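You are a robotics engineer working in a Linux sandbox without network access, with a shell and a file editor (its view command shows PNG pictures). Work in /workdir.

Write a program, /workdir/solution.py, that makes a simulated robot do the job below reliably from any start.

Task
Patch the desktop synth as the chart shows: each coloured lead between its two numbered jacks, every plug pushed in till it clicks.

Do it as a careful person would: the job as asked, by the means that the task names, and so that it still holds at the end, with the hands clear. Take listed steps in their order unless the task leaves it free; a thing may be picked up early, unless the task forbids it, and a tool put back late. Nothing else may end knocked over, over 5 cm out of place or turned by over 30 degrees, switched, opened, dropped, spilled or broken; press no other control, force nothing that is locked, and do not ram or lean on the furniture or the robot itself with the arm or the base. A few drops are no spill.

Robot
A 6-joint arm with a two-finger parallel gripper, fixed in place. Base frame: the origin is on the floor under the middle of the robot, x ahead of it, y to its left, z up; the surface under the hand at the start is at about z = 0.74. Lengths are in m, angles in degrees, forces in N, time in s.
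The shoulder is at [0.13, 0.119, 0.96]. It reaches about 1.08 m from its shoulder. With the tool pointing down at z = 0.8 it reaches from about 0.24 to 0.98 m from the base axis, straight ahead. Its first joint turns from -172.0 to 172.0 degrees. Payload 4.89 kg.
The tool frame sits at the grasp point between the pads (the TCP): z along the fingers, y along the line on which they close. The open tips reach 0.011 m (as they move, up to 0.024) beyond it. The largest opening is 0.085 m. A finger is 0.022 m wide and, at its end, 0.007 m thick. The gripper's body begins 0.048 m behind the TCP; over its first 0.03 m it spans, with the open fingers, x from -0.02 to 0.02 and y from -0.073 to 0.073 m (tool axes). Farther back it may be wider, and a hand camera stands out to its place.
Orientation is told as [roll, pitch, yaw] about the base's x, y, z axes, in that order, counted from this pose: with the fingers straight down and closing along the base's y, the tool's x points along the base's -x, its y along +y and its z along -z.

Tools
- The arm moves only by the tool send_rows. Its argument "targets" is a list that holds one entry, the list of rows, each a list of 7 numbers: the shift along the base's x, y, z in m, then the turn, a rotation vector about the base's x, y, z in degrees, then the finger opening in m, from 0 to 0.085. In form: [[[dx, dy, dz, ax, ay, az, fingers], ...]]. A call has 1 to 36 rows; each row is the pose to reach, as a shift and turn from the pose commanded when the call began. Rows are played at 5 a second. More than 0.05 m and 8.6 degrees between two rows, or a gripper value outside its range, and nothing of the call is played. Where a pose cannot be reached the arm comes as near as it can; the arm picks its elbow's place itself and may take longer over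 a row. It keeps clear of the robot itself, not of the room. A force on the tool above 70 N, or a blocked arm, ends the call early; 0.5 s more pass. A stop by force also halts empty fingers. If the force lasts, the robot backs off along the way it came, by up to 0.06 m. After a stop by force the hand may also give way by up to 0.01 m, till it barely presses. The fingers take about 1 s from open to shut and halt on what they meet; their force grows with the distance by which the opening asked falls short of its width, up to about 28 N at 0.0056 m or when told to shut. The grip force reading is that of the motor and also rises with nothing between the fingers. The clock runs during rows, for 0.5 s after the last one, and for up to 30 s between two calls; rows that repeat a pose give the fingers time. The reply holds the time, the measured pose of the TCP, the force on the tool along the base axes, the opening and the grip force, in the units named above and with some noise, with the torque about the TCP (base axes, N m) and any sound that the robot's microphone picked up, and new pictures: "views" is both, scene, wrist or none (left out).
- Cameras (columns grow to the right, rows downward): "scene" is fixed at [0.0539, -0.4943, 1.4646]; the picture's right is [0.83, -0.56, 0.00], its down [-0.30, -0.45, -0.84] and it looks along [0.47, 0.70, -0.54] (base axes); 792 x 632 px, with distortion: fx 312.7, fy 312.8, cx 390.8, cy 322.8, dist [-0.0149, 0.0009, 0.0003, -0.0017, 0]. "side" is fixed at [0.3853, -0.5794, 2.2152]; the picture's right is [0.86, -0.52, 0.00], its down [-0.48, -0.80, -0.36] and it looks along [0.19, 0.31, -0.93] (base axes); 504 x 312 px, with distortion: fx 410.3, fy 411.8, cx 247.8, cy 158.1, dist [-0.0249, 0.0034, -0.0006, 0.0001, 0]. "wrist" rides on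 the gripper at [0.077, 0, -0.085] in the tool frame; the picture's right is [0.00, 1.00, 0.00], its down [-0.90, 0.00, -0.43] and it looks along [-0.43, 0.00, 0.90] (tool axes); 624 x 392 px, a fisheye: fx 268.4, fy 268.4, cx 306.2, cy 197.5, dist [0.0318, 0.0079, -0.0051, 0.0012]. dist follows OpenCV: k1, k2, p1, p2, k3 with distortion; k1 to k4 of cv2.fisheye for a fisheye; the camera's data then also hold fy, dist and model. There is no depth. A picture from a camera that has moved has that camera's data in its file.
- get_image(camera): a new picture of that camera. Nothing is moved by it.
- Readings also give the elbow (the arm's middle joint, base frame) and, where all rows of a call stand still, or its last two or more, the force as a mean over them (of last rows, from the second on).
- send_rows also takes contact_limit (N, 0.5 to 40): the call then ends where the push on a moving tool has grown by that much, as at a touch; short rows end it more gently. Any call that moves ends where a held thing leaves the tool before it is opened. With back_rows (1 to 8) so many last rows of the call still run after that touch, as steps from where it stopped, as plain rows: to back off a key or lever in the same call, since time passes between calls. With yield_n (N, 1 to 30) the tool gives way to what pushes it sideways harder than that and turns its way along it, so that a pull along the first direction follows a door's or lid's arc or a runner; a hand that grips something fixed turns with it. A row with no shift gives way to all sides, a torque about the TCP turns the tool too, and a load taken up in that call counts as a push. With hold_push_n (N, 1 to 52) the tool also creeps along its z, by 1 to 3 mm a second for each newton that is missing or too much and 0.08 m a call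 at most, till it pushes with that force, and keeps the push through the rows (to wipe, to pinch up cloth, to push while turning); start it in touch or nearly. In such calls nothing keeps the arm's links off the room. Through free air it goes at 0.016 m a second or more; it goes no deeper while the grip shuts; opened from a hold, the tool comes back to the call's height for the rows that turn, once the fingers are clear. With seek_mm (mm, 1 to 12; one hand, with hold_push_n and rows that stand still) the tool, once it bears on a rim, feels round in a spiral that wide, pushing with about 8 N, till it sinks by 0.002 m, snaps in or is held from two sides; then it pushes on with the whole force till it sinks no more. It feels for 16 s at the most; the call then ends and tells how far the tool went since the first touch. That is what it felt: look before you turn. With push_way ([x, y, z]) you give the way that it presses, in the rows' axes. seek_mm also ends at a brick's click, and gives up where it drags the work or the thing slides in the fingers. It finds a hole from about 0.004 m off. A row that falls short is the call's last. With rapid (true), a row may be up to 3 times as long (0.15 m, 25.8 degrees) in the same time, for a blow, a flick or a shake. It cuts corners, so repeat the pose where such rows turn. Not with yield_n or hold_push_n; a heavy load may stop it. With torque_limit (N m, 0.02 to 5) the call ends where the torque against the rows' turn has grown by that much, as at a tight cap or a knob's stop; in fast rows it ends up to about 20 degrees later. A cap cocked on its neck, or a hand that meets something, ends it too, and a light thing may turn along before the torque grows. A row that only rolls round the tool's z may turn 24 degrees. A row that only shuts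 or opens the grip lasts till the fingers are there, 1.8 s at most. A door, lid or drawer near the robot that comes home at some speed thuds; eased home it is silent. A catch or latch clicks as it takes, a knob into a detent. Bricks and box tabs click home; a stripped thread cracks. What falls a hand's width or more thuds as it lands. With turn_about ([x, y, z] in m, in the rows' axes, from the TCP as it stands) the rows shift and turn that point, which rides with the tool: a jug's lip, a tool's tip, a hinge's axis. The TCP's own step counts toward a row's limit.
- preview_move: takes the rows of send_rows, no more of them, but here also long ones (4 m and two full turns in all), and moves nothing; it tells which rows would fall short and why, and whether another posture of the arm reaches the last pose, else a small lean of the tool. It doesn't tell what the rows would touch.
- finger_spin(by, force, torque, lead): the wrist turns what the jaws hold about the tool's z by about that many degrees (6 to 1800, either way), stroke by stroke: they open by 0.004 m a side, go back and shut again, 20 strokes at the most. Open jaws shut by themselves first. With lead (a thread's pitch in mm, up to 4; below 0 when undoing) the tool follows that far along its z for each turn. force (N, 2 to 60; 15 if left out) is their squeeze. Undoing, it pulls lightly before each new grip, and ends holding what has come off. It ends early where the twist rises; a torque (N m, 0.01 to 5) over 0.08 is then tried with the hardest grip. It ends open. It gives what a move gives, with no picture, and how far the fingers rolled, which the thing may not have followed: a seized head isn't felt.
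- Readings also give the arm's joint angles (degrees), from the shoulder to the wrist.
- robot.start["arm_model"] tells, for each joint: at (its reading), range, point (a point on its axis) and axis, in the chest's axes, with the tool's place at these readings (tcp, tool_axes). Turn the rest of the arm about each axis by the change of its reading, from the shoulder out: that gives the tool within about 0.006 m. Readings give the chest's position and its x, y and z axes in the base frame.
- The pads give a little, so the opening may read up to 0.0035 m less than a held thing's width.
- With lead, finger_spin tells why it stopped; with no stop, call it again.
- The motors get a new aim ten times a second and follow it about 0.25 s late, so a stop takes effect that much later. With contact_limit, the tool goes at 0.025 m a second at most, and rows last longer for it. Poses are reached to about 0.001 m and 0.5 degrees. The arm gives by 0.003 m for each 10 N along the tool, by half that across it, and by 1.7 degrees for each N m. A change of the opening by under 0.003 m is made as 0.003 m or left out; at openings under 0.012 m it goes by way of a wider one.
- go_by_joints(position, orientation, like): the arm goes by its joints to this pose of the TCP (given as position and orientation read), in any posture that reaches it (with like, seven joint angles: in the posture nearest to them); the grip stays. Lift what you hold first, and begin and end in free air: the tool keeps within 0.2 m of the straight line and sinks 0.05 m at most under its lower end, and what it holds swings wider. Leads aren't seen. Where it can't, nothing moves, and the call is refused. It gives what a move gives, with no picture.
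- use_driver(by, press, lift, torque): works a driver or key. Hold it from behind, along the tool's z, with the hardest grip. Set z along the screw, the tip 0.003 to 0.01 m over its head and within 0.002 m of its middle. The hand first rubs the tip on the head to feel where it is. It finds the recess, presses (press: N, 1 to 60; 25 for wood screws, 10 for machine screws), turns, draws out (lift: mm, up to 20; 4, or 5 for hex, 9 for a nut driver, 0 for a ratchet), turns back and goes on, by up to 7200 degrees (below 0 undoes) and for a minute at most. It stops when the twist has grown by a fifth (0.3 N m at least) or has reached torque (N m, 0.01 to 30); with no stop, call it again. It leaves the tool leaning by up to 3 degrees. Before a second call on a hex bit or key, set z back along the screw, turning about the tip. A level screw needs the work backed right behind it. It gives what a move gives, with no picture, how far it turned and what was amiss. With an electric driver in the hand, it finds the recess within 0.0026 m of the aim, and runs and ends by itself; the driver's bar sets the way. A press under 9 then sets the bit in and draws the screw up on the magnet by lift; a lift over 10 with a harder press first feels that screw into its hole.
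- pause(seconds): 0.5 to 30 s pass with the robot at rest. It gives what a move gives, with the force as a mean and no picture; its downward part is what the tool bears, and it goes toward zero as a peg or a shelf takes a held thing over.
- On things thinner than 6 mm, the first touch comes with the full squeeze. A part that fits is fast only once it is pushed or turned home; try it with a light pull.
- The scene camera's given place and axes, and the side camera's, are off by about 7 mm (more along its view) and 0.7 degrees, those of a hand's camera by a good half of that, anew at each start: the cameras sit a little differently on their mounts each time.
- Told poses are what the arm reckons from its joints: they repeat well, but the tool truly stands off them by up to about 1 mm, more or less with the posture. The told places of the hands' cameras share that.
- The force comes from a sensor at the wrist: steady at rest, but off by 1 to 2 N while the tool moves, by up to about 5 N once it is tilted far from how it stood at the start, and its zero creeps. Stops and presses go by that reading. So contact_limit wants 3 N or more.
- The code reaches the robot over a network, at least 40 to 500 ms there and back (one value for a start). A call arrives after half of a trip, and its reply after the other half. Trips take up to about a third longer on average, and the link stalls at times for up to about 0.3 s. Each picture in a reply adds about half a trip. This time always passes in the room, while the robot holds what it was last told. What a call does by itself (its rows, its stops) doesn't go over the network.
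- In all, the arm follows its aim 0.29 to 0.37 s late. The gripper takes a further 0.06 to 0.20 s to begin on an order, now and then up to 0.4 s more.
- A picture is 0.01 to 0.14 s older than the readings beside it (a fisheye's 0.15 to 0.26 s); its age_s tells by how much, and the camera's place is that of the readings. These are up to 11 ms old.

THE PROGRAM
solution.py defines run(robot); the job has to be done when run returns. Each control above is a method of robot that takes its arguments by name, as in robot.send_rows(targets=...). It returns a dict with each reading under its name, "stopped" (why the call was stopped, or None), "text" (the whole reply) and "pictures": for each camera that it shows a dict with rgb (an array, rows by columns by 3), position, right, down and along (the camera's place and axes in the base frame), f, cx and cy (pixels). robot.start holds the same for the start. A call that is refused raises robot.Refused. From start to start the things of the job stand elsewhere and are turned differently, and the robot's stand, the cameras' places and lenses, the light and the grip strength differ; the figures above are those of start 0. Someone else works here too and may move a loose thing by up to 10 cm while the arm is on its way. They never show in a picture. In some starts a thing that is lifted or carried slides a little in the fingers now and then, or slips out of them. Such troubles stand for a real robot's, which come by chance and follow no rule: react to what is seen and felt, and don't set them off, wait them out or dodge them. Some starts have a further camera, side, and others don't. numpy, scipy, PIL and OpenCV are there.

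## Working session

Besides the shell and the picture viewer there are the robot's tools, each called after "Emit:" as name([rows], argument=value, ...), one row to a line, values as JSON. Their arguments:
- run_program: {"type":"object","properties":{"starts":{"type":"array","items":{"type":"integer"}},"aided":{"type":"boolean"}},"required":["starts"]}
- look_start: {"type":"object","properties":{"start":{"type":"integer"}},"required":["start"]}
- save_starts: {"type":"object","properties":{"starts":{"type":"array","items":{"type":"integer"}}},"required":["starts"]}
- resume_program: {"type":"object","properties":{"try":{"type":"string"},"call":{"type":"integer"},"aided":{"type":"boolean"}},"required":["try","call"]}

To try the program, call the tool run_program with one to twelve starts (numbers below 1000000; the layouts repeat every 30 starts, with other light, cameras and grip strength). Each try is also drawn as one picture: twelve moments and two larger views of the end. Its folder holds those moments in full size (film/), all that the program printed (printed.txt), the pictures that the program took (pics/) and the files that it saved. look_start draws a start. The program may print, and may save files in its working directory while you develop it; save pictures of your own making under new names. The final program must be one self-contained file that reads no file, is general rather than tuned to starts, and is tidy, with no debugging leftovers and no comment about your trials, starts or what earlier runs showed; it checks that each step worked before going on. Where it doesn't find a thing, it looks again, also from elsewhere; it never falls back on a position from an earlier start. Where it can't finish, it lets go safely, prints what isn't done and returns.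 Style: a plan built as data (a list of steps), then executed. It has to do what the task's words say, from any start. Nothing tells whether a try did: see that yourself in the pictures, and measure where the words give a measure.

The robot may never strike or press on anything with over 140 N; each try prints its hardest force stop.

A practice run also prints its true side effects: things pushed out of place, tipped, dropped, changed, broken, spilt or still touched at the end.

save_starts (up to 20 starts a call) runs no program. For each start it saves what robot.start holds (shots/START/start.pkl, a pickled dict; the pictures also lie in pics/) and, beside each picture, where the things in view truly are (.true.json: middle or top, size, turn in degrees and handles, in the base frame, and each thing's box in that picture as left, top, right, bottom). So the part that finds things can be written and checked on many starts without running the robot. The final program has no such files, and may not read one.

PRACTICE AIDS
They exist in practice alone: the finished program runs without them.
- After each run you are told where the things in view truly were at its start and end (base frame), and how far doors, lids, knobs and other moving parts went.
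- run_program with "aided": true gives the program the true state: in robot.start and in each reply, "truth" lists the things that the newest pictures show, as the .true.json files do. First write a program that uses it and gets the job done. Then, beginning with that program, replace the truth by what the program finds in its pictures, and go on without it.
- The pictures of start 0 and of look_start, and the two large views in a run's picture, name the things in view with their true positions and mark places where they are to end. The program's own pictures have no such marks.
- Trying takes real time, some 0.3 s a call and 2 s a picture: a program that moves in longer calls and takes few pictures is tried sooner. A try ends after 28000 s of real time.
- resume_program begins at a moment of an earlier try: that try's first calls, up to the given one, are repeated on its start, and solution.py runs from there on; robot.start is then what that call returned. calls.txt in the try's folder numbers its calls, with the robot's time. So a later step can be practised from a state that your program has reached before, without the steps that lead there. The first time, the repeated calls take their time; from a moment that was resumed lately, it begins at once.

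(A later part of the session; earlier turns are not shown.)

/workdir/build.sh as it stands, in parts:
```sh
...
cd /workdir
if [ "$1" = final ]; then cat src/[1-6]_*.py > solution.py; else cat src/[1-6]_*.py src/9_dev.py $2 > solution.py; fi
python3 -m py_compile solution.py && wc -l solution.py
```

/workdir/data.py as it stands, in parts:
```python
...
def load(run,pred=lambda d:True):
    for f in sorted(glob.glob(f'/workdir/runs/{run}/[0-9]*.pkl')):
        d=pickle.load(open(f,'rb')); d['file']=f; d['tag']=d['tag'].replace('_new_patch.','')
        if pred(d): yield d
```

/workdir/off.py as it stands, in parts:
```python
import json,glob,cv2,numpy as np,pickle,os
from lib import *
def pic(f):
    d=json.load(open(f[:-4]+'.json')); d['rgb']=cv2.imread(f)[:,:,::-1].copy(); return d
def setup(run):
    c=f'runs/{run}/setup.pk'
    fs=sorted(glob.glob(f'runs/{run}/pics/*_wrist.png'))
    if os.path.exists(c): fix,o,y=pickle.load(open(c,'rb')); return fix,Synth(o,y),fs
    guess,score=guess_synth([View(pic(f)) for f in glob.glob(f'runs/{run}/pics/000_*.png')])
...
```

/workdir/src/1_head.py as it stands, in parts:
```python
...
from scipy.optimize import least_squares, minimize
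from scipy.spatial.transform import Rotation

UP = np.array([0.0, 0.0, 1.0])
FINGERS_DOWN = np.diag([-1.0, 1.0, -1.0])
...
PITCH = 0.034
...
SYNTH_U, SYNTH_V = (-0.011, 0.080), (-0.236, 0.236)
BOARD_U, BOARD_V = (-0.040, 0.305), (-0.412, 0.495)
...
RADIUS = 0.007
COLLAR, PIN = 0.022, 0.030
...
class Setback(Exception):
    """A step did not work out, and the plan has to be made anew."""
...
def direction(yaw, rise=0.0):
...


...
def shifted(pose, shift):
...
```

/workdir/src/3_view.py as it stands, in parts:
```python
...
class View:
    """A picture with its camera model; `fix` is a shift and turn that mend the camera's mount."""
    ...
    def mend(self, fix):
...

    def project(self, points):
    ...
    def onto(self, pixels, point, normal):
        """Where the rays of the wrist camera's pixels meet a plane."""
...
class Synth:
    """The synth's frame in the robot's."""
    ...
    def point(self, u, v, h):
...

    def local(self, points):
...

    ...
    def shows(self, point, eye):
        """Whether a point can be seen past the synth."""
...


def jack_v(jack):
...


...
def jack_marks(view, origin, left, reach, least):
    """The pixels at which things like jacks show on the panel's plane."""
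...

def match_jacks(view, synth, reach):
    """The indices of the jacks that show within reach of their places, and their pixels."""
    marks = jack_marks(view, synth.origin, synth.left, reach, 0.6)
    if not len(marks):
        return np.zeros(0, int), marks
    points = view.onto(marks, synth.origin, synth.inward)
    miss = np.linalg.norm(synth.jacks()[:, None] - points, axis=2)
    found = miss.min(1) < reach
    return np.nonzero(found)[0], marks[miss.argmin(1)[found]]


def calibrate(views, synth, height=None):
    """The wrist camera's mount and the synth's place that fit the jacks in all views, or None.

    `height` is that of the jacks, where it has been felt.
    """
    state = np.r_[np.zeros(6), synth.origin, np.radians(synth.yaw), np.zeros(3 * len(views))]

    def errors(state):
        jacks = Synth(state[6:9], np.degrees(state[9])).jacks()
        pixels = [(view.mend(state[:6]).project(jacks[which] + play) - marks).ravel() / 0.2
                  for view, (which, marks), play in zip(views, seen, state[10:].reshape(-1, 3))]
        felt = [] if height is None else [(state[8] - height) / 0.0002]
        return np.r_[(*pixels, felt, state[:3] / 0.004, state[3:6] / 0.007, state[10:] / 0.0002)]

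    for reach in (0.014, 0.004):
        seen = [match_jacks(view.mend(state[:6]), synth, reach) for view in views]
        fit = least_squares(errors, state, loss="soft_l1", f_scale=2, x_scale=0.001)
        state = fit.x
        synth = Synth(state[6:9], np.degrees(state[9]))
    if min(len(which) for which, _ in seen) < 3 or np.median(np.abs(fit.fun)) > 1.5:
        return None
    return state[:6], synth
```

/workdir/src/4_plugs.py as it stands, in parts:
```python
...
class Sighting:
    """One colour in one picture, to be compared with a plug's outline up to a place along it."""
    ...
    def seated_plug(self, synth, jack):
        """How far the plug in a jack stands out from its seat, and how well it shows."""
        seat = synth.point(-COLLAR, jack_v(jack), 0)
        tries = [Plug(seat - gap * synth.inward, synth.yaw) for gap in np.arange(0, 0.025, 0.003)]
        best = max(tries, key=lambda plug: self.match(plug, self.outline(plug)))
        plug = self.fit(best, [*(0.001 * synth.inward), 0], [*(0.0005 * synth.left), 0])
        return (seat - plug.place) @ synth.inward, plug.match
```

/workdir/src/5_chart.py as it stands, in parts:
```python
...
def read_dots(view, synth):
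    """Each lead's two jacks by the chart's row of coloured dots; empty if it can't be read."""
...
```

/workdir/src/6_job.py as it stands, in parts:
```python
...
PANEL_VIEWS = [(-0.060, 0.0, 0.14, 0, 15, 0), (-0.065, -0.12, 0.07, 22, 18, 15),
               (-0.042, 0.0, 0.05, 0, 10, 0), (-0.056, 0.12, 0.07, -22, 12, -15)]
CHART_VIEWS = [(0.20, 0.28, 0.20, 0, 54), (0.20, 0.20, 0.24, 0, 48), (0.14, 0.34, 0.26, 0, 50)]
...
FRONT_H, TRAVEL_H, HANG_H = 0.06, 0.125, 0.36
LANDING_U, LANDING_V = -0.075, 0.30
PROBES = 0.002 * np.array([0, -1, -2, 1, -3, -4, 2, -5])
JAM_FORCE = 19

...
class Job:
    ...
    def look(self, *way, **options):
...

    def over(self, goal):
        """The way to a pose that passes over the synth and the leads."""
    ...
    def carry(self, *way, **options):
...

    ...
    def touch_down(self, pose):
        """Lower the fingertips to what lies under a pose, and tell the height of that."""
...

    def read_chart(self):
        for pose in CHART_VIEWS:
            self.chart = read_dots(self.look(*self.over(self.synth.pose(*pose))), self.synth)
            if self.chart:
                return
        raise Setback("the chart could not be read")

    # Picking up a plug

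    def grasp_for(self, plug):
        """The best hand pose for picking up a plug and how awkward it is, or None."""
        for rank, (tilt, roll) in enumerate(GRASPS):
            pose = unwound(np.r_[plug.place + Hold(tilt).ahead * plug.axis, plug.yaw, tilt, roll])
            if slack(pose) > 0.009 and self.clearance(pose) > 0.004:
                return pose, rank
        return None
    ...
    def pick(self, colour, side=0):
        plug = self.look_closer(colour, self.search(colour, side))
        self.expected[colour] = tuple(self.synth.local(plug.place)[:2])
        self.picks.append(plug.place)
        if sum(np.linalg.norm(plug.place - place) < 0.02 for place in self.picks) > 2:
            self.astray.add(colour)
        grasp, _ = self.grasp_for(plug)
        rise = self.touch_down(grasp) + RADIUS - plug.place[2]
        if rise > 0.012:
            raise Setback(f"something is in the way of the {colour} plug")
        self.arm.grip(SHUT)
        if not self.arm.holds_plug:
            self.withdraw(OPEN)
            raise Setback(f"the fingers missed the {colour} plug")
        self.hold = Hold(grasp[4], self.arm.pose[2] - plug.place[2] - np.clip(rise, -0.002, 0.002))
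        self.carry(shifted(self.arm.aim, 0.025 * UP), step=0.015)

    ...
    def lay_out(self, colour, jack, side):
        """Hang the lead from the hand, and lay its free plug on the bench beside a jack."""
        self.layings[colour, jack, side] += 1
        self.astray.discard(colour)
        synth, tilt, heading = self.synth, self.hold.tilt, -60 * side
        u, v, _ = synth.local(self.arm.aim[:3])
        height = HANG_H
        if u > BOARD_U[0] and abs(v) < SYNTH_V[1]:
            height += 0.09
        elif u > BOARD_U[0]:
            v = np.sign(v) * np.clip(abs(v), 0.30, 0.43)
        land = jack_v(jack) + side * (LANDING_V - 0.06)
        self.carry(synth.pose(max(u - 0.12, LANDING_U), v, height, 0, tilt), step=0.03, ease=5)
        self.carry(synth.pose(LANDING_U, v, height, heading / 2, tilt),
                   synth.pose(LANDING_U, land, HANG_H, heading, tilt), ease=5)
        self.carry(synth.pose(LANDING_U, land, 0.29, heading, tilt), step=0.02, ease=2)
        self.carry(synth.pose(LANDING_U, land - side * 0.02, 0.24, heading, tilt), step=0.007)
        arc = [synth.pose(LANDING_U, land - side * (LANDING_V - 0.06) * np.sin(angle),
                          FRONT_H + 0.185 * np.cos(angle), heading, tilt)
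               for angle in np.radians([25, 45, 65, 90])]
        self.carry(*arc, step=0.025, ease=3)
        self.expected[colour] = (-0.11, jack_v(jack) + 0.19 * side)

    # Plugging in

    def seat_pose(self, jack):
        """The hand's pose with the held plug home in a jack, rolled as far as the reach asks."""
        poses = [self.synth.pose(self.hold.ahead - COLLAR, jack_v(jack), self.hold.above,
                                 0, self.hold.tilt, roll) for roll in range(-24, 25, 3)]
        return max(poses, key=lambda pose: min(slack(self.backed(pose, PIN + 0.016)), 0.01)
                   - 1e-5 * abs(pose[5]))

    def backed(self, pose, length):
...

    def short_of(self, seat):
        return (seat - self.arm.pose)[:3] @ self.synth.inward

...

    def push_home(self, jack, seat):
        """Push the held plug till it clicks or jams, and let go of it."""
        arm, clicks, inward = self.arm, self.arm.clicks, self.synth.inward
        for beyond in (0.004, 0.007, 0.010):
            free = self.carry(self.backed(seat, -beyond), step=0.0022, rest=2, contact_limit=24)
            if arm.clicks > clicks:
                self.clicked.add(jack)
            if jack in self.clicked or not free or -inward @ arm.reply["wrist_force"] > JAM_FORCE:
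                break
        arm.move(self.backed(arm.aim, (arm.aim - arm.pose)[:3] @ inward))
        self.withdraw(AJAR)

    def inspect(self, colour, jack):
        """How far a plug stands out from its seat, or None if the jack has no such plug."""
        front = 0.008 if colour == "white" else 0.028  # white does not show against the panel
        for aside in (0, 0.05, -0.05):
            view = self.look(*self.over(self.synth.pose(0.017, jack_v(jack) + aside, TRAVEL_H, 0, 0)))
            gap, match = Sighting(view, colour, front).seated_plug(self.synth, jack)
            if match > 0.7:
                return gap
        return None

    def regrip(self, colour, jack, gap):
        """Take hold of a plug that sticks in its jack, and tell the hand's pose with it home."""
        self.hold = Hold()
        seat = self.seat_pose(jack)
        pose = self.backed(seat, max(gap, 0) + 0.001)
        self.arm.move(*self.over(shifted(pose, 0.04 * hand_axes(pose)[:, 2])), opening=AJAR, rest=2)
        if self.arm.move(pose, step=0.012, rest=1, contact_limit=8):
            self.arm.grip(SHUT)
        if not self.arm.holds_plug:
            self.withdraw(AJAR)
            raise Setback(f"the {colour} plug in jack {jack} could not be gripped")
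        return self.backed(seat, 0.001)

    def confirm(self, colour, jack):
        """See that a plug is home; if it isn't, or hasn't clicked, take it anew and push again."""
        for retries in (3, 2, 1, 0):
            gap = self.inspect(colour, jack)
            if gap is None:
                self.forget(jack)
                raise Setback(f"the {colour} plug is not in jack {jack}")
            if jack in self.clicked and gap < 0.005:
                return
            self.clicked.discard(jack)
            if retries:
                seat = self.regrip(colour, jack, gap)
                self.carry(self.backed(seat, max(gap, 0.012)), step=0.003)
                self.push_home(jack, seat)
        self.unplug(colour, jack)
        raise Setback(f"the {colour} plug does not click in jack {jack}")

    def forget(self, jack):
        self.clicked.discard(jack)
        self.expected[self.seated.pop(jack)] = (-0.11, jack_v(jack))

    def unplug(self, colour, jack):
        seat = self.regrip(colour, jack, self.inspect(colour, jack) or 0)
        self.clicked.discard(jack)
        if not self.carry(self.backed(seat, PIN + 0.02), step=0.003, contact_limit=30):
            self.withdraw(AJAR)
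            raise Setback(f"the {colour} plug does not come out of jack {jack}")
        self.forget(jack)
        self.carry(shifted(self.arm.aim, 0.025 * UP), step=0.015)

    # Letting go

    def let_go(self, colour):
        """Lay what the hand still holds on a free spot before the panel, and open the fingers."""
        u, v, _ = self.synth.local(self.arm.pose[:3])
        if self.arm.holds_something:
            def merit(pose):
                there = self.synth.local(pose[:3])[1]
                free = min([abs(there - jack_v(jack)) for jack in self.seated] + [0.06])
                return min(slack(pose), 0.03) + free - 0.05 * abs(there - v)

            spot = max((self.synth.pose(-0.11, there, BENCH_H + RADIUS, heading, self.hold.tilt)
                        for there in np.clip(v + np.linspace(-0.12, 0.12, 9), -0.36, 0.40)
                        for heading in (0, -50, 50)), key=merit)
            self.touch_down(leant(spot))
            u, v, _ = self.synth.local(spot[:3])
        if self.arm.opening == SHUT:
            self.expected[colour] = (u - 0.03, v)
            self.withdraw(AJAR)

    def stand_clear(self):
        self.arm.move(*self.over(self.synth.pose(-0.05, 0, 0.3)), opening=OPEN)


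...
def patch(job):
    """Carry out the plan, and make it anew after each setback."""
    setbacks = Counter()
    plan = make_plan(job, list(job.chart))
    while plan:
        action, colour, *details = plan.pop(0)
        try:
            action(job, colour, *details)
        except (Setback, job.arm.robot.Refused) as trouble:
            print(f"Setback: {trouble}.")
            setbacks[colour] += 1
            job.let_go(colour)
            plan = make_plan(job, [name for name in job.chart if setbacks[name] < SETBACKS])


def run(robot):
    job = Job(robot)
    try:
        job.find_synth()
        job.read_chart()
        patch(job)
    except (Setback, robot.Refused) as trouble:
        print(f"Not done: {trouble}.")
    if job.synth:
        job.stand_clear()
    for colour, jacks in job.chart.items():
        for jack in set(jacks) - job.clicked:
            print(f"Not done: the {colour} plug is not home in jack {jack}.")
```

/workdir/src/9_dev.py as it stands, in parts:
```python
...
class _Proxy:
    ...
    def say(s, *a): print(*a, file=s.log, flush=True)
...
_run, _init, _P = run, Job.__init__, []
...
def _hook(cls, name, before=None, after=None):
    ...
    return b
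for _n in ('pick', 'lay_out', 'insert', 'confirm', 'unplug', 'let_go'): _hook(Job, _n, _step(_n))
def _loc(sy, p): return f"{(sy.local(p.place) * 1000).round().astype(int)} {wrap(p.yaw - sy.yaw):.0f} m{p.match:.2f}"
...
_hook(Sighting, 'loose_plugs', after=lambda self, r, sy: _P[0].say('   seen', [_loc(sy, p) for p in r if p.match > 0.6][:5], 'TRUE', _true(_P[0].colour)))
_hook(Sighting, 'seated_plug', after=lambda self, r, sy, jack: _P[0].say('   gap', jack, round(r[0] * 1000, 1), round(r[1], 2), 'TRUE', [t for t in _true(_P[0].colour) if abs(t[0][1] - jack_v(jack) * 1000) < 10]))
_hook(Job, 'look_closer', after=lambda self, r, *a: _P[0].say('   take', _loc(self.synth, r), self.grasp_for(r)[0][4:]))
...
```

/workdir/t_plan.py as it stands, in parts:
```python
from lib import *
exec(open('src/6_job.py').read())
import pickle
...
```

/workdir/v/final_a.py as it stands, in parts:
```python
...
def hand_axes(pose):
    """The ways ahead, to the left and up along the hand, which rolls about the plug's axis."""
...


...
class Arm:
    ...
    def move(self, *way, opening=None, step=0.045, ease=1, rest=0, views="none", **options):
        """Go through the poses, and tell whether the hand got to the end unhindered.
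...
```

```bash
cd /workdir && cp -r src v/src_a && python3 - <<'E'
p='src/6_job.py'; s=open(p).read()
def rep(a,b):
    global s
    assert s.count(a)==1,(s.count(a),a); s=s.replace(a,b)
def between(a,b,new):
    global s
    i=s.index(a); j=s.index(b,i); s=s[:i]+new+s[j:]
rep("PROBES = 0.002 * np.array([0, -1, -2, 1, -3, -4, 2, -5])\n","PROBES = (0.0, -0.004, -0.008, 0.004)  # heights at which to feel for a hole\n")
between('    def read_chart(self):','    # Picking up a plug','''    def track_synth(self):
        """Follow a small shift of the synth, by the jacks that are still free."""
        synth = self.synth
        view = self.look(*self.over(synth.pose(*PANEL_VIEWS[0])))
        jacks, marks = match_jacks(view, synth, 0.014)
        free = ~np.isin(jacks, list(self.seated))
        if free.sum() >= 3:
            u, v, _ = synth.local(view.onto(marks[free], synth.origin, UP)).T
            slope, inward, *_ = theilslopes(u, v, method="joint")
            left = np.median(v - jack_v(jacks[free]))
            if np.hypot(inward, left) + SYNTH_V[1] * abs(slope) > 0.002:
                self.synth = Synth(synth.point(inward, left, 0), synth.yaw - np.degrees(slope))

    def read_chart(self):
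        """Read the chart from one place after another, till two readings agree."""
        readings = []
        for pose in 2 * CHART_VIEWS:
            chart = read_dots(self.look(*self.over(self.synth.pose(*pose))), self.synth)
            if chart and chart in readings:
                self.chart = chart
                return
            readings.append(chart)
        raise Setback("the chart could not be read")

''')
rep('''        rise = self.touch_down(grasp) + RADIUS - plug.place[2]
        if rise > 0.012:''','''        for aside in (0, 0.005, -0.005, 0):  # a finger may come down on the plug's neighbour
            floor = self.touch_down(shifted(grasp, aside * direction(plug.yaw + 90)))
            rise = floor + RADIUS - plug.place[2]
            if rise < 0.0045:
                break
        if rise > 0.012:''')
between('        self.layings[colour, jack, side] += 1','    # Plugging in','''        may_be_caught = any(laid == colour for laid, _, _ in self.layings)
        self.layings[colour, jack, side] += 1
        self.astray.discard(colour)
        u, v, _ = self.synth.local(self.arm.aim[:3])
        height, heading, land = HANG_H, -60 * side, jack_v(jack) + side * SWEEP
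        if u > BOARD_U[0] and abs(v) < SYNTH_V[1]:
            height += 0.09
        elif u > BOARD_U[0]:
            v = np.sign(v) * np.clip(abs(v), 0.30, 0.43)
        arc = [(LANDING_U, land - side * SWEEP * np.sin(angle), FRONT_H + 0.185 * np.cos(angle),
                heading) for angle in np.radians([25, 45, 65, 90])]
        legs = [([(max(u - 0.12, LANDING_U), v, height, 0)], 0.03, 5),
                ([(LANDING_U, v, height, heading / 2), (LANDING_U, land, HANG_H, heading)], 0.045, 5),
                ([(LANDING_U, land, 0.29, heading)], 0.02, 2),
                ([(LANDING_U, land - side * 0.02, 0.24, heading)], 0.007, 1),
                (arc, 0.025, 3)]
        guard = {"contact_limit": 10} if may_be_caught else {}
        for way, step, ease in legs:
            poses = [self.synth.pose(*pose, self.hold.tilt) for pose in way]
            if not self.carry(*poses, step=step, ease=ease, **guard):
                raise Setback(f"the {colour} lead is caught")
        self.expected[colour] = (-0.11, jack_v(jack) + 0.19 * side)

''')
rep("LANDING_U, LANDING_V = -0.075, 0.30\n","LANDING_U, SWEEP = -0.075, 0.24  # the free plug lands this far before and beside the jack\n")
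between('    def short_of(self, seat):','    def push_home(','''    def depth(self, seat):
        """How deep the held plug's pin should be in its jack, going by the hand's place."""
        return PIN - (seat - self.arm.pose)[:3] @ self.synth.inward

    def insert(self, colour, jack):
        seat = self.seat_pose(jack)
        self.carry(*self.over(shifted(self.backed(seat, PIN + 0.025), 0.04 * UP)), step=0.03)
        self.carry(shifted(self.backed(seat, PIN + 0.016), 0.008 * UP),
                   self.backed(seat, PIN + 0.009), step=0.015, rest=2)
        found, miss = self.find_hole(seat), self.miss(seat)
        if not (found and self.pin_is_held(shifted(seat, miss))):
            self.arm.move(self.backed(self.arm.aim, self.depth(seat) + 0.015), step=0.005)
            raise Setback(f"the {colour} plug does not find jack {jack}")
        self.seated[jack] = colour
        self.synth.origin += 0.7 * (miss @ self.synth.left) * self.synth.left
        self.push_home(jack, shifted(seat, miss))

    def find_hole(self, seat):
        """Feel for a jack's hole with the pin; tell whether that has gone in.

        A plug that has turned in the fingers points too high or too low.  Rubbing its pin over
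        the flat panel would turn it further, so the hole's funnel is found by straight probes.
        """
        depths = {}
        for rise in PROBES:
            depths[rise] = self.probe(shifted(seat, rise * UP))
            if depths[rise] > 0.006 or np.ptp(list(depths.values())) > 0.0009:
                break
        else:
            return False
        deepest = max(depths, key=depths.get)
        if (depths[rise] if deepest == rise else self.probe(shifted(seat, deepest * UP))) < 0.006:
            self.carry(self.backed(np.r_[self.arm.aim[:3], seat[3:]], 0.001))
            self.carry(self.arm.aim, rest=5, hold_push_n=8, seek_mm=4,
                       push_way=list(self.synth.inward))
        if 0.004 < self.depth(seat) < 0.010:  # coming level sets such a plug straight
            self.carry(self.backed(seat, PIN - 0.013), step=0.0015, rest=1, contact_limit=12)
        return self.depth(seat) > 0.006

    def probe(self, seat):
        """Push the pin lightly toward a seat, and tell how deep it gets."""
        if self.depth(seat) > -0.005:
            self.carry(self.backed(self.arm.aim, self.depth(seat) + 0.005),
                       self.backed(seat, PIN + 0.005), step=0.004, rest=2)
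        self.carry(self.backed(seat, PIN - 0.013), step=0.0014, rest=1, contact_limit=9)
        return self.depth(seat)

    def miss(self, seat):
        """How far the hole that the pin has found lies beside where it was thought to be."""
        pose, inward = self.arm.pose, self.synth.inward
        axis = hand_axes(pose) @ hand_axes(seat).T @ inward
        miss = pose[:3] + (COLLAR + PIN - self.depth(seat)) * axis - seat[:3]
        return miss - (miss @ inward) * inward

    def pin_is_held(self, seat):
        """Whether the pin resists being moved from side to side, as it does in a hole."""
        here, left, resistance = self.backed(seat, PIN - self.depth(seat)), self.synth.left, 0
        for side in (1, -1):
            self.carry(shifted(here, 0.002 * side * left), rest=3, contact_limit=15)
            resistance -= side * left @ self.arm.reply["wrist_force"]
        self.carry(here)
        return resistance > 3

''')
between('    def inspect(self','    def regrip(','''    def inspect(self, colour, jack):
        """See whether a jack has its plug; tell how far that stands out from its seat, or None.

        A plug that has not clicked must show in two views, since it might lie under the jack.
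        """
        front = 0.008 if colour == "white" else 0.028  # white does not show against the panel
        gaps = []
        for aside in (0, 0.06, -0.06):
            above = self.synth.pose(0.017, jack_v(jack) + aside, TRAVEL_H, 0, 0)
            sighting = Sighting(self.look(*self.over(above)), colour, front)
            gap = sighting.seated_plug(self.synth, jack)
            gaps += [] if gap is None else [gap]
            if len(gaps) + (jack in self.clicked) > 1:
                self.seated[jack] = colour
                return gaps[0]
        self.forget(jack)
        return None

''')
rep('''            gap = self.inspect(colour, jack)
            if gap is None:
                self.forget(jack)
                raise''','''            if retries < 2:
                self.track_synth()
            gap = self.inspect(colour, jack)
            if gap is None:
                raise''')
between('    def forget(self','    def unplug(','''    def forget(self, jack):
        self.clicked.discard(jack)
        if jack in self.seated:
            self.expected[self.seated.pop(jack)] = (-0.11, jack_v(jack))

''')
rep('''        u, v, _ = self.synth.local(self.arm.pose[:3])
        if self.arm.holds_something:
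''','''        u, v, h = self.synth.local(self.arm.pose[:3])
        in_a_jack = any(np.linalg.norm([u + 0.04, v - jack_v(jack), h]) < 0.03 for jack in self.seated)
        if self.arm.holds_something and not in_a_jack:
''')
rep('''    def stand_clear(self):''','''    def take_stock(self, colour):
        """See where the synth stands now, and which of a lead's plugs are in their jacks."""
        self.track_synth()
        for jack in self.chart[colour]:
            self.inspect(colour, jack)

    def stand_clear(self):''')
rep("            job.let_go(colour)\n","            job.let_go(colour)\n            job.take_stock(colour)\n")
rep("    # Letting go\n","    # After a setback, and at the end\n")
open(p,'w').write(s)

p='src/1_head.py'; s=open(p).read()
rep("from scipy.spatial.transform import Rotation\n","from scipy.spatial.transform import Rotation\nfrom scipy.stats import theilslopes\n")
open(p,'w').write(s)

p='src/3_view.py'; s=open(p).read()
between('def match_jacks','def calibrate','''def match_jacks(view, synth, reach):
    """The numbers of the jacks that show within reach of their places, and their pixels."""
    marks = jack_marks(view, synth.origin, synth.left, reach, 0.6)
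    if not len(marks):
        return np.zeros(0, int), marks
    points = view.onto(marks, synth.origin, synth.inward)
    miss = np.linalg.norm(synth.jacks()[:, None] - points, axis=2)
    found = miss.min(1) < reach
    return np.nonzero(found)[0] + 1, marks[miss.argmin(1)[found]]


''')
rep("project(jacks[which] + play)","project(jacks[which - 1] + play)")
open(p,'w').write(s)

p='src/4_plugs.py'; s=open(p).read()
rep('''        """How far the plug in a jack stands out from its seat, and how well it shows."""''','''        """How far the plug in a jack stands out from its seat, or None if none shows there."""''')
rep('''        return (seat - plug.place) @ synth.inward, plug.match
''','''        gap, aside, _ = (seat - plug.place) @ synth.axes
        self.seen = gap, aside, plug.match
        return gap if plug.match > 0.7 and abs(aside) < 0.0035 and gap < 0.026 else None
''')
open(p,'w').write(s)

p='src/9_dev.py'; s=open(p).read()
rep("'   gap', jack, round(r[0] * 1000, 1), round(r[1], 2),","'   gap', jack, round(self.seen[0] * 1000, 1), round(self.seen[2], 2), 'aside', round(self.seen[1] * 1000, 1), r is not None,")
rep("'unplug', 'let_go')","'unplug', 'let_go', 'take_stock')")
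rep("def run(robot):","_hook(Job, 'track_synth', after=lambda self, r: _P[0].say('   synth', self.synth.origin.round(4), round(self.synth.yaw, 2)))\ndef run(robot):")
open(p,'w').write(s)
E
cat > t_rows.py <<'E'
from off import *
from data import load
from scipy.stats import theilslopes
def test(name,views,fix,synth):
    seen=[match_jacks(v.mend(fix),synth,0.004)[0] for v in views]
    cnt=np.bincount(np.concatenate(seen),minlength=14)[1:]
    out=[]
    for sh in (-1,1):
        s2=Synth(synth.point(0,sh*PITCH,0),synth.yaw); out.append(int(np.bincount(np.concatenate([match_jacks(v,s2,0.004)[0] for v in views]),minlength=14)[[1,13]].min()))
    # tracking from a displaced frame with only 2,7,12 free
    res=[]
    for du,dv,dy,fr in ((0,0,0,range(1,14)),(0.005,-0.004,1,(2,7,12)),(-0.008,0.008,-0.5,(2,7,12))):
        s=Synth(synth.point(du,dv,0),synth.yaw+dy); view=views[0]
        jacks,marks=match_jacks(view,s,0.014); free=np.isin(jacks,list(fr))
        if free.sum()<3: res.append(None); continue
        u,v,_=s.local(view.onto(marks[free],s.origin,UP)).T
        slope,inward,*_=theilslopes(u,v,method='joint'); left=np.median(v-jack_v(jacks[free]))
        n=Synth(s.point(inward,left,0),s.yaw-np.degrees(slope)); res.append(np.r_[synth.local(n.origin)[:2]*1000,n.yaw-synth.yaw].round(1))
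    print(name,''.join(map(str,cnt)),'shifted ends',out,*res)
for run in sorted(glob.glob('runs/017_*')):
    run=run[5:]; fix,synth,fs=setup(run); test(run,[View(pic(f)) for f in fs[1:5]],fix,synth)
for run in sorted(glob.glob('runs/01[56]_*')):
    D=list(load(run[5:],lambda d:'chart' in d['tag'] or 'find_synth' in d['tag']))
    test(run[5:],[View(d['pictures']['wrist']) for d in D[-5:-1]],D[-1]['fix'],Synth(*D[-1]['synth']))
E
python3 t_rows.py; python3 -c "import scipy; print(scipy.__version__)"
```

```text
017_start64 4444444433444 shifted ends [0, 0] [-0.4 -0.2  0. ] [-0.5 -0.2  0. ] None
017_start66 4444444344444 shifted ends [0, 0] [0.1 0.  0. ] [0.1 0.  0. ] None
017_start67 4444444444433 shifted ends [0, 0] [ 0.1 -0.2  0. ] [ 0.1 -0.3  0. ] None
017_start68 4444444444444 shifted ends [0, 0] [ 0. -0.  0.] [ 0.  -0.1  0. ] None
017_start70 4444444434444 shifted ends [0, 0] [ 0.3 -0.2 -0. ] [ 0.3 -0.2  0. ] None
017_start72 4444444334444 shifted ends [0, 0] [-0.2 -0.2  0. ] [-0.2 -0.2  0. ] None
017_start73 4444444344444 shifted ends [0, 0] [-0.5 -0.1  0.1] [-0.5 -0.1  0.1] None
017_start74 4444444344444 shifted ends [0, 0] [-0.6 -0.1 -0. ] [-0.6 -0.1 -0. ] None
017_start75 4444344434444 shifted ends [0, 0] [ 0.1 -0.1 -0. ] [ 0.1 -0.1  0. ] None
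017_start78 4444444344444 shifted ends [0, 0] [ 0.  -0.1 -0. ] [-0.  -0.2 -0. ] None
017_start80 4444444434444 shifted ends [0, 0] [-0.1 -0.3  0. ] [-0.1 -0.4  0. ] None
017_start81 4444444334443 shifted ends [0, 0] [ 0.   0.3 -0. ] [-0.   0.3  0. ] None
015_start30 4444444444443 shifted ends [0, 0] [-0.1 -0.2 -0. ] [-0.1 -0.2 -0. ] None
015_start31 4444444324444 shifted ends [0, 0] [ 0.1 -0.1  0. ] [ 0.1 -0.1  0. ] None
015_start32 4444344334444 shifted ends [0, 0] [ 0.1 -0.3  0.1] [ 0.1 -0.4  0.1] None
015_start35 4444444334444 shifted ends [0, 0] [-0.1  0.1  0. ] [-0.1  0.1  0. ] None
015_start39 4444444334444 shifted ends [0, 0] [-0.3  0.  -0. ] [-0.3  0.  -0. ] None
015_start41 4444444444444 shifted ends [0, 0] [-0.  -0.2  0.1] [-0.1 -0.3  0.1] None
015_start42 4444444344443 shifted ends [0, 0] [ 0.2 -0.5  0. ] [ 0.2 -0.6  0. ] None
015_start46 4444234333444 shifted ends [0, 0] [-0.  -0.2 -0. ] [-0.1 -0.1 -0. ] None
015_start49 4444444344443 shifted ends [0, 0] [ 0.1 -0.2 -0. ] [ 0.  -0.3 -0. ] None
015_start52 4444444334443 shifted ends [0, 0] [ 0.2 -0.4  0. ] [ 0.2 -0.3  0. ] None
015_start53 4444444344444 shifted ends [0, 0] [ 0.1 -0.1 -0. ] [ 0.1 -0.1  0. ] None
015_start58 4444434344444 shifted ends [0, 0] [-0.1 -0.3  0.1] [-0.1 -0.4  0.1] None
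016_start33 4444444434444 shifted ends [0, 0] [-0.1 -0.1 -0. ] [-0.2 -0.1  0. ] None
016_start34 4444444334443 shifted ends [0, 0] [-0.  -0.2 -0. ] [-0.1 -0.2  0. ] None
016_start36 4444444444444 shifted ends [0, 0] [-0.  -0.1  0. ] [-0.  -0.1  0. ] None
016_start37 4444444334444 shifted ends [0, 0] [ 0.1 -0.2 -0. ] [ 0.1 -0.2  0. ] None
016_start38 4444444344443 shifted ends [0, 0] [ 0.1 -0.2  0. ] [ 0.1 -0.1  0. ] None
016_start40 4444444334443 shifted ends [0, 0] [-0.5 -0.1 -0. ] [-0.5 -0.1 -0. ] None
016_start44 4444444344444 shifted ends [0, 0] [-0.  -0.2 -0. ] [-0.  -0.3  0. ] None
016_start45 4444444344444 shifted ends [0, 0] [ 0.1 -0.1 -0. ] [ 0.  -0.1 -0. ] None
1.16.1
```

```bash
cd /workdir && ls && cat build.sh && wc -l src/*.py && cat src/1_head.py src/2_arm.py
```

```text
__pycache__
base.py
build.sh
cam.py
data.py
exp1.py
exp2.py
exp3.py
fault.py
frames.pkl
lg
lib.py
mont.py
off.py
pics
pm.py
runs
shots
solution.py
src
start0
summ.py
summ.txt
t_cal.py
t_chart.py
t_chart2.py
t_chart3.py
t_chart4.py
t_coarse.py
t_coarse2.py
t_col.py
t_gap.py
t_gapview.py
t_loose.py
t_ortho.py
t_plan.py
t_plug.py
t_plug_sum.py
t_reach.py
t_reach2.py
t_rows.py
t_top.py
t_white.py
truthf.py
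v
v1.png
vis.py
#!/bin/bash
cd /workdir
if [ "$1" = final ]; then cat src/[1-6]_*.py > solution.py; else cat src/[1-6]_*.py src/9_dev.py $2 > solution.py; fi
python3 -m py_compile solution.py && wc -l solution.py
   90 src/1_head.py
  137 src/2_arm.py
  249 src/3_view.py
  121 src/4_plugs.py
   29 src/5_chart.py
  506 src/6_job.py
   83 src/9_dev.py
 1215 total
"""Patch the desktop synth as its chart shows.

Each lead is lifted by one plug and laid out in front of the panel.  That plug is pushed into its
jack, and the other is then picked off the bench for the second jack.

Places on the bench are told in the synth's frame: the origin is the middle jack, u points into
the panel, v to the left along it and h up.  A hand pose is [x, y, z, yaw, tilt, roll] of the spot
between the fingertips where a plug is held.  Lengths are in metres and angles in degrees.
"""
from collections import Counter
from dataclasses import dataclass, replace
from itertools import product

import cv2
import numpy as np
from scipy.optimize import least_squares, minimize
from scipy.spatial.transform import Rotation
from scipy.stats import theilslopes

UP = np.array([0.0, 0.0, 1.0])
FINGERS_DOWN = np.diag([-1.0, 1.0, -1.0])

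# The synth, its board and the bench.
JACKS = 13
PITCH = 0.034
JACK_RINGS = [(0.0036, 0.1), (0.0079, 0.8), (0.0105, 0.2), (0.0125, 1.0)]  # radius, brightness
BENCH_Z = 0.74
BENCH_H, BOARD_H, TOP_H = -0.060, -0.045, 0.087
SYNTH_U, SYNTH_V = (-0.011, 0.080), (-0.236, 0.236)
BOARD_U, BOARD_V = (-0.040, 0.305), (-0.412, 0.495)
BENCH_U, BENCH_V = (-0.230, 0.320), (-0.470, 0.550)
OBSTACLES = [(SYNTH_U, SYNTH_V, TOP_H), (BOARD_U, BOARD_V, BOARD_H),
             ((0.31, 0.60), (0.06, 0.52), 0.21),  # the chart
             ((-0.40, 0.60), (0.52, 0.90), 0.10),  # the furniture beside the bench
             ((-0.40, 0.60), (-0.90, -0.48), 0.11)]

# The chart, which stands behind the board and has a row of dots for the jacks.
CHART_ROW = (0.37, 0.29, 0.13)
CHART_PITCH = 0.025
CHART_DOTS = ([(0.0062, 0.0), (0.0100, 1.0)], [(0.0053, 1.0), (0.0068, 0.0), (0.0095, 0.6)])

# A plug, measured along its axis from the spot where it is held.
RADIUS = 0.007
COLLAR, PIN = 0.022, 0.030
BODY_PROFILE = [(-0.036, 0.002), (-0.0145, 0.002), (-0.014, 0.0034), (-0.0075, 0.0034),
                (-0.004, RADIUS), (0.020, RADIUS)]  # place, radius
METAL_PROFILE = [(0.020, RADIUS), (COLLAR, RADIUS), (0.0225, 0.0032), (0.051, 0.0032)]

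# Colours, as the logarithms of red and of blue over green; a lead's are told against the wood's.
WOOD = (0.19, -0.35)
HUES = {"red": (1.0, 0.18), "yellow": (0.03, -1.1), "blue": (-0.56, 0.95),
        "green": (-0.97, -0.35), "white": (-0.125, 0.26)}

# The arm and its hand.
SHOULDER = np.array([0.06, 0.0, 0.96])
ARM_OFFSET, WRIST_OFFSET, WRIST_LENGTH = 0.1333, 0.0997, 0.242
ARM_SPAN = (0.151, 0.817)
HOLD_DEPTH = 0.020  # from the TCP to the held plug's axis
HAND_SECTIONS = [(-0.0046, 0.011, 0.021), (0.030, 0.012, 0.028), (0.042, 0.020, 0.047),
                 (0.090, 0.022, 0.066), (0.110, 0.040, 0.052), (0.200, 0.045, 0.045)]  # up, half sizes
CAMERA_BOX = [(-0.105, -0.065), (-0.020, 0.020), (0.100, 0.140)]
TILT = 10.0  # leaning back keeps the fingers off the knobs
OPEN, AJAR, SHUT = 0.028, 0.022, 0.0


class Setback(Exception):
    """A step did not work out, and the plan has to be made anew."""


def turn(axis, degrees):
    return Rotation.from_euler(axis, degrees, degrees=True).as_matrix()


def wrap(angle, middle=0.0):
    return (angle - middle + 180.0) % 360.0 - 180.0 + middle


def direction(yaw, rise=0.0):
    yaw, rise = np.radians(yaw), np.radians(rise)
    return np.array([np.cos(yaw) * np.cos(rise), np.sin(yaw) * np.cos(rise), np.sin(rise)])


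def bearing(vector):
    return np.degrees(np.arctan2(vector[1], vector[0]))


def shifted(pose, shift):
    return np.r_[pose[:3] + shift, pose[3:]]


# ---------------------------------------------------------------- the arm

def hand_axes(pose):
    """The ways ahead, to the left and up along the hand, which rolls about the plug's axis."""
    return turn("ZXY", [pose[3], pose[5], -pose[4]])


def tool_frame(pose):
    """The TCP's place and axes at a hand pose."""
    axes = hand_axes(pose) @ FINGERS_DOWN
    return pose[:3] - HOLD_DEPTH * axes[:, 2], axes


def hand_points():
    """Points all over the hand, in its own axes."""
    heights, longs, wides = np.transpose(HAND_SECTIONS)
    body = [(x * np.interp(z, heights, longs), y * np.interp(z, heights, wides), z)
            for z in np.union1d(heights, np.arange(0, heights[-1], 0.01))
            for x, y in product((-1, 0, 1), np.linspace(-1, 1, 7))]
    return np.array(body + list(product(*CAMERA_BOX)))


HAND = hand_points()


def posture(pose):
    """The first joint's angle at a hand pose, and how far inside the arm's reach the pose lies."""
    up = hand_axes(pose)[:, 2]
    wrist = pose[:3] + (HOLD_DEPTH + WRIST_LENGTH) * up - SHOULDER
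    radius = np.hypot(*wrist[:2])
    swing = bearing(wrist) - np.degrees(np.arcsin(min(ARM_OFFSET / radius, 1)))
    side = direction(swing + 90)
    back = np.cross(up, side)
    span = np.linalg.norm(wrist - ARM_OFFSET * side + WRIST_OFFSET * back / np.linalg.norm(back))
    return swing, min(span - ARM_SPAN[0], ARM_SPAN[1] - span, radius - 1.5 * ARM_OFFSET)


def slack(pose):
    return posture(pose)[1]


def unwound(pose):
    """The pose with its yaw inside the range of the wrist's last joint."""
    swing = posture(pose)[0]
    return np.r_[pose[:3], swing + np.clip(wrap(pose[3] - swing), -165, 165), pose[4:]]


def leant(pose):
    """The pose with the hand leaning just enough to bring it into reach."""
    lean = np.zeros(6)
    for _ in range(4):
        now = slack(pose + lean)
        if now > 0.0059:
            break
        slope = np.array([slack(pose + lean + nudge) for nudge in np.eye(6)[4:]]) - now
        lean[4:] += (0.006 - now) * slope / (slope @ slope + 1e-9)
        lean *= 35 / max(np.linalg.norm(lean), 35)
    return pose + lean


def steps_between(start, goal, step):
    """The poses, one for each row, that lead from a start to a goal."""
    fine = np.array([start] + [leant(pose) for pose in np.linspace(start, goal, 21)[1:]])
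    change = np.diff(fine, axis=0)
    spin = np.linalg.norm(change[:, 3:], axis=1)
    length = np.linalg.norm(change[:, :3], axis=1) + HOLD_DEPTH * np.radians(spin)
    rows = np.r_[0, np.cumsum(np.maximum(length / step, spin / 7) + 1e-9)]
    marks = np.linspace(0, rows[-1], int(np.ceil(rows[-1])) + 1)[1:]
    return list(np.transpose([np.interp(marks, rows, column) for column in fine.T]))


class Arm:
    """Moves the hand through poses and keeps track of the pose last commanded."""

    def __init__(self, robot):
        self.robot = robot
        self.reply = robot.start
        self.opening = min(robot.start["width"], 0.085)
        self.aim = self.pose
        self.clicks = 0

    @property
    def pose(self):
        rotation = Rotation.from_euler("xyz", self.reply["orientation"], degrees=True)
        yaw, roll, pitch = rotation.as_euler("ZXY", degrees=True)
        joints = self.reply["joint angles"]
        place = self.reply["position"] + HOLD_DEPTH * rotation.apply(-UP)
        return np.r_[place, wrap(yaw, joints[0] - joints[-1]), -pitch, roll]

    @property
    def holds_plug(self):
        return self.opening == SHUT and 0.0105 < self.reply["width"] < 0.0165

    @property
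    def holds_something(self):
        return self.opening == SHUT and self.reply["width"] > 0.001

    def rows(self, poses):
        start, start_axes = tool_frame(self.aim)
        rows = []
        for place, axes in map(tool_frame, poses):
            spin = Rotation.from_matrix(axes @ start_axes.T).as_rotvec(degrees=True)
            rows.append([*map(float, place - start), *map(float, spin), float(self.opening)])
        return [rows]

    def move(self, *way, opening=None, step=0.045, ease=1, rest=0, views="none", **options):
        """Go through the poses, and tell whether the hand got to the end unhindered.

        Averaging over `ease` rows keeps a hanging lead from swinging; `rest` rows stand still.
        """
        if opening is not None:
            self.opening = opening
        poses = [self.aim]
        for goal in way:
            poses += steps_between(poses[-1], goal, step)
        padded = [poses[0]] * (ease - 1) + poses[1:] + [poses[-1]] * (ease - 1 + rest)
        poses = [np.mean(padded[k:k + ease], axis=0) for k in range(len(padded) - ease + 1)]
        while poses:
            count = 1
            while count < min(36, len(poses)) and abs(poses[count][3] - self.aim[3]) < 150:
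                count += 1
            part, poses = poses[:count], poses[count:]
            self.reply = self.robot.send_rows(
                targets=self.rows(part), views="none" if poses else views, **options)
            self.clicks += "snap" in str(self.reply.get("heard", ""))
            if self.reply["stopped"] or "out of reach" in self.reply["text"]:
                self.aim = self.pose
                return False
            self.aim = part[-1]
        if rest and not options:
            self.aim = (self.aim + self.pose) / 2
        return True

    def grip(self, opening):
        self.move(self.aim, opening=opening, rest=2)
```

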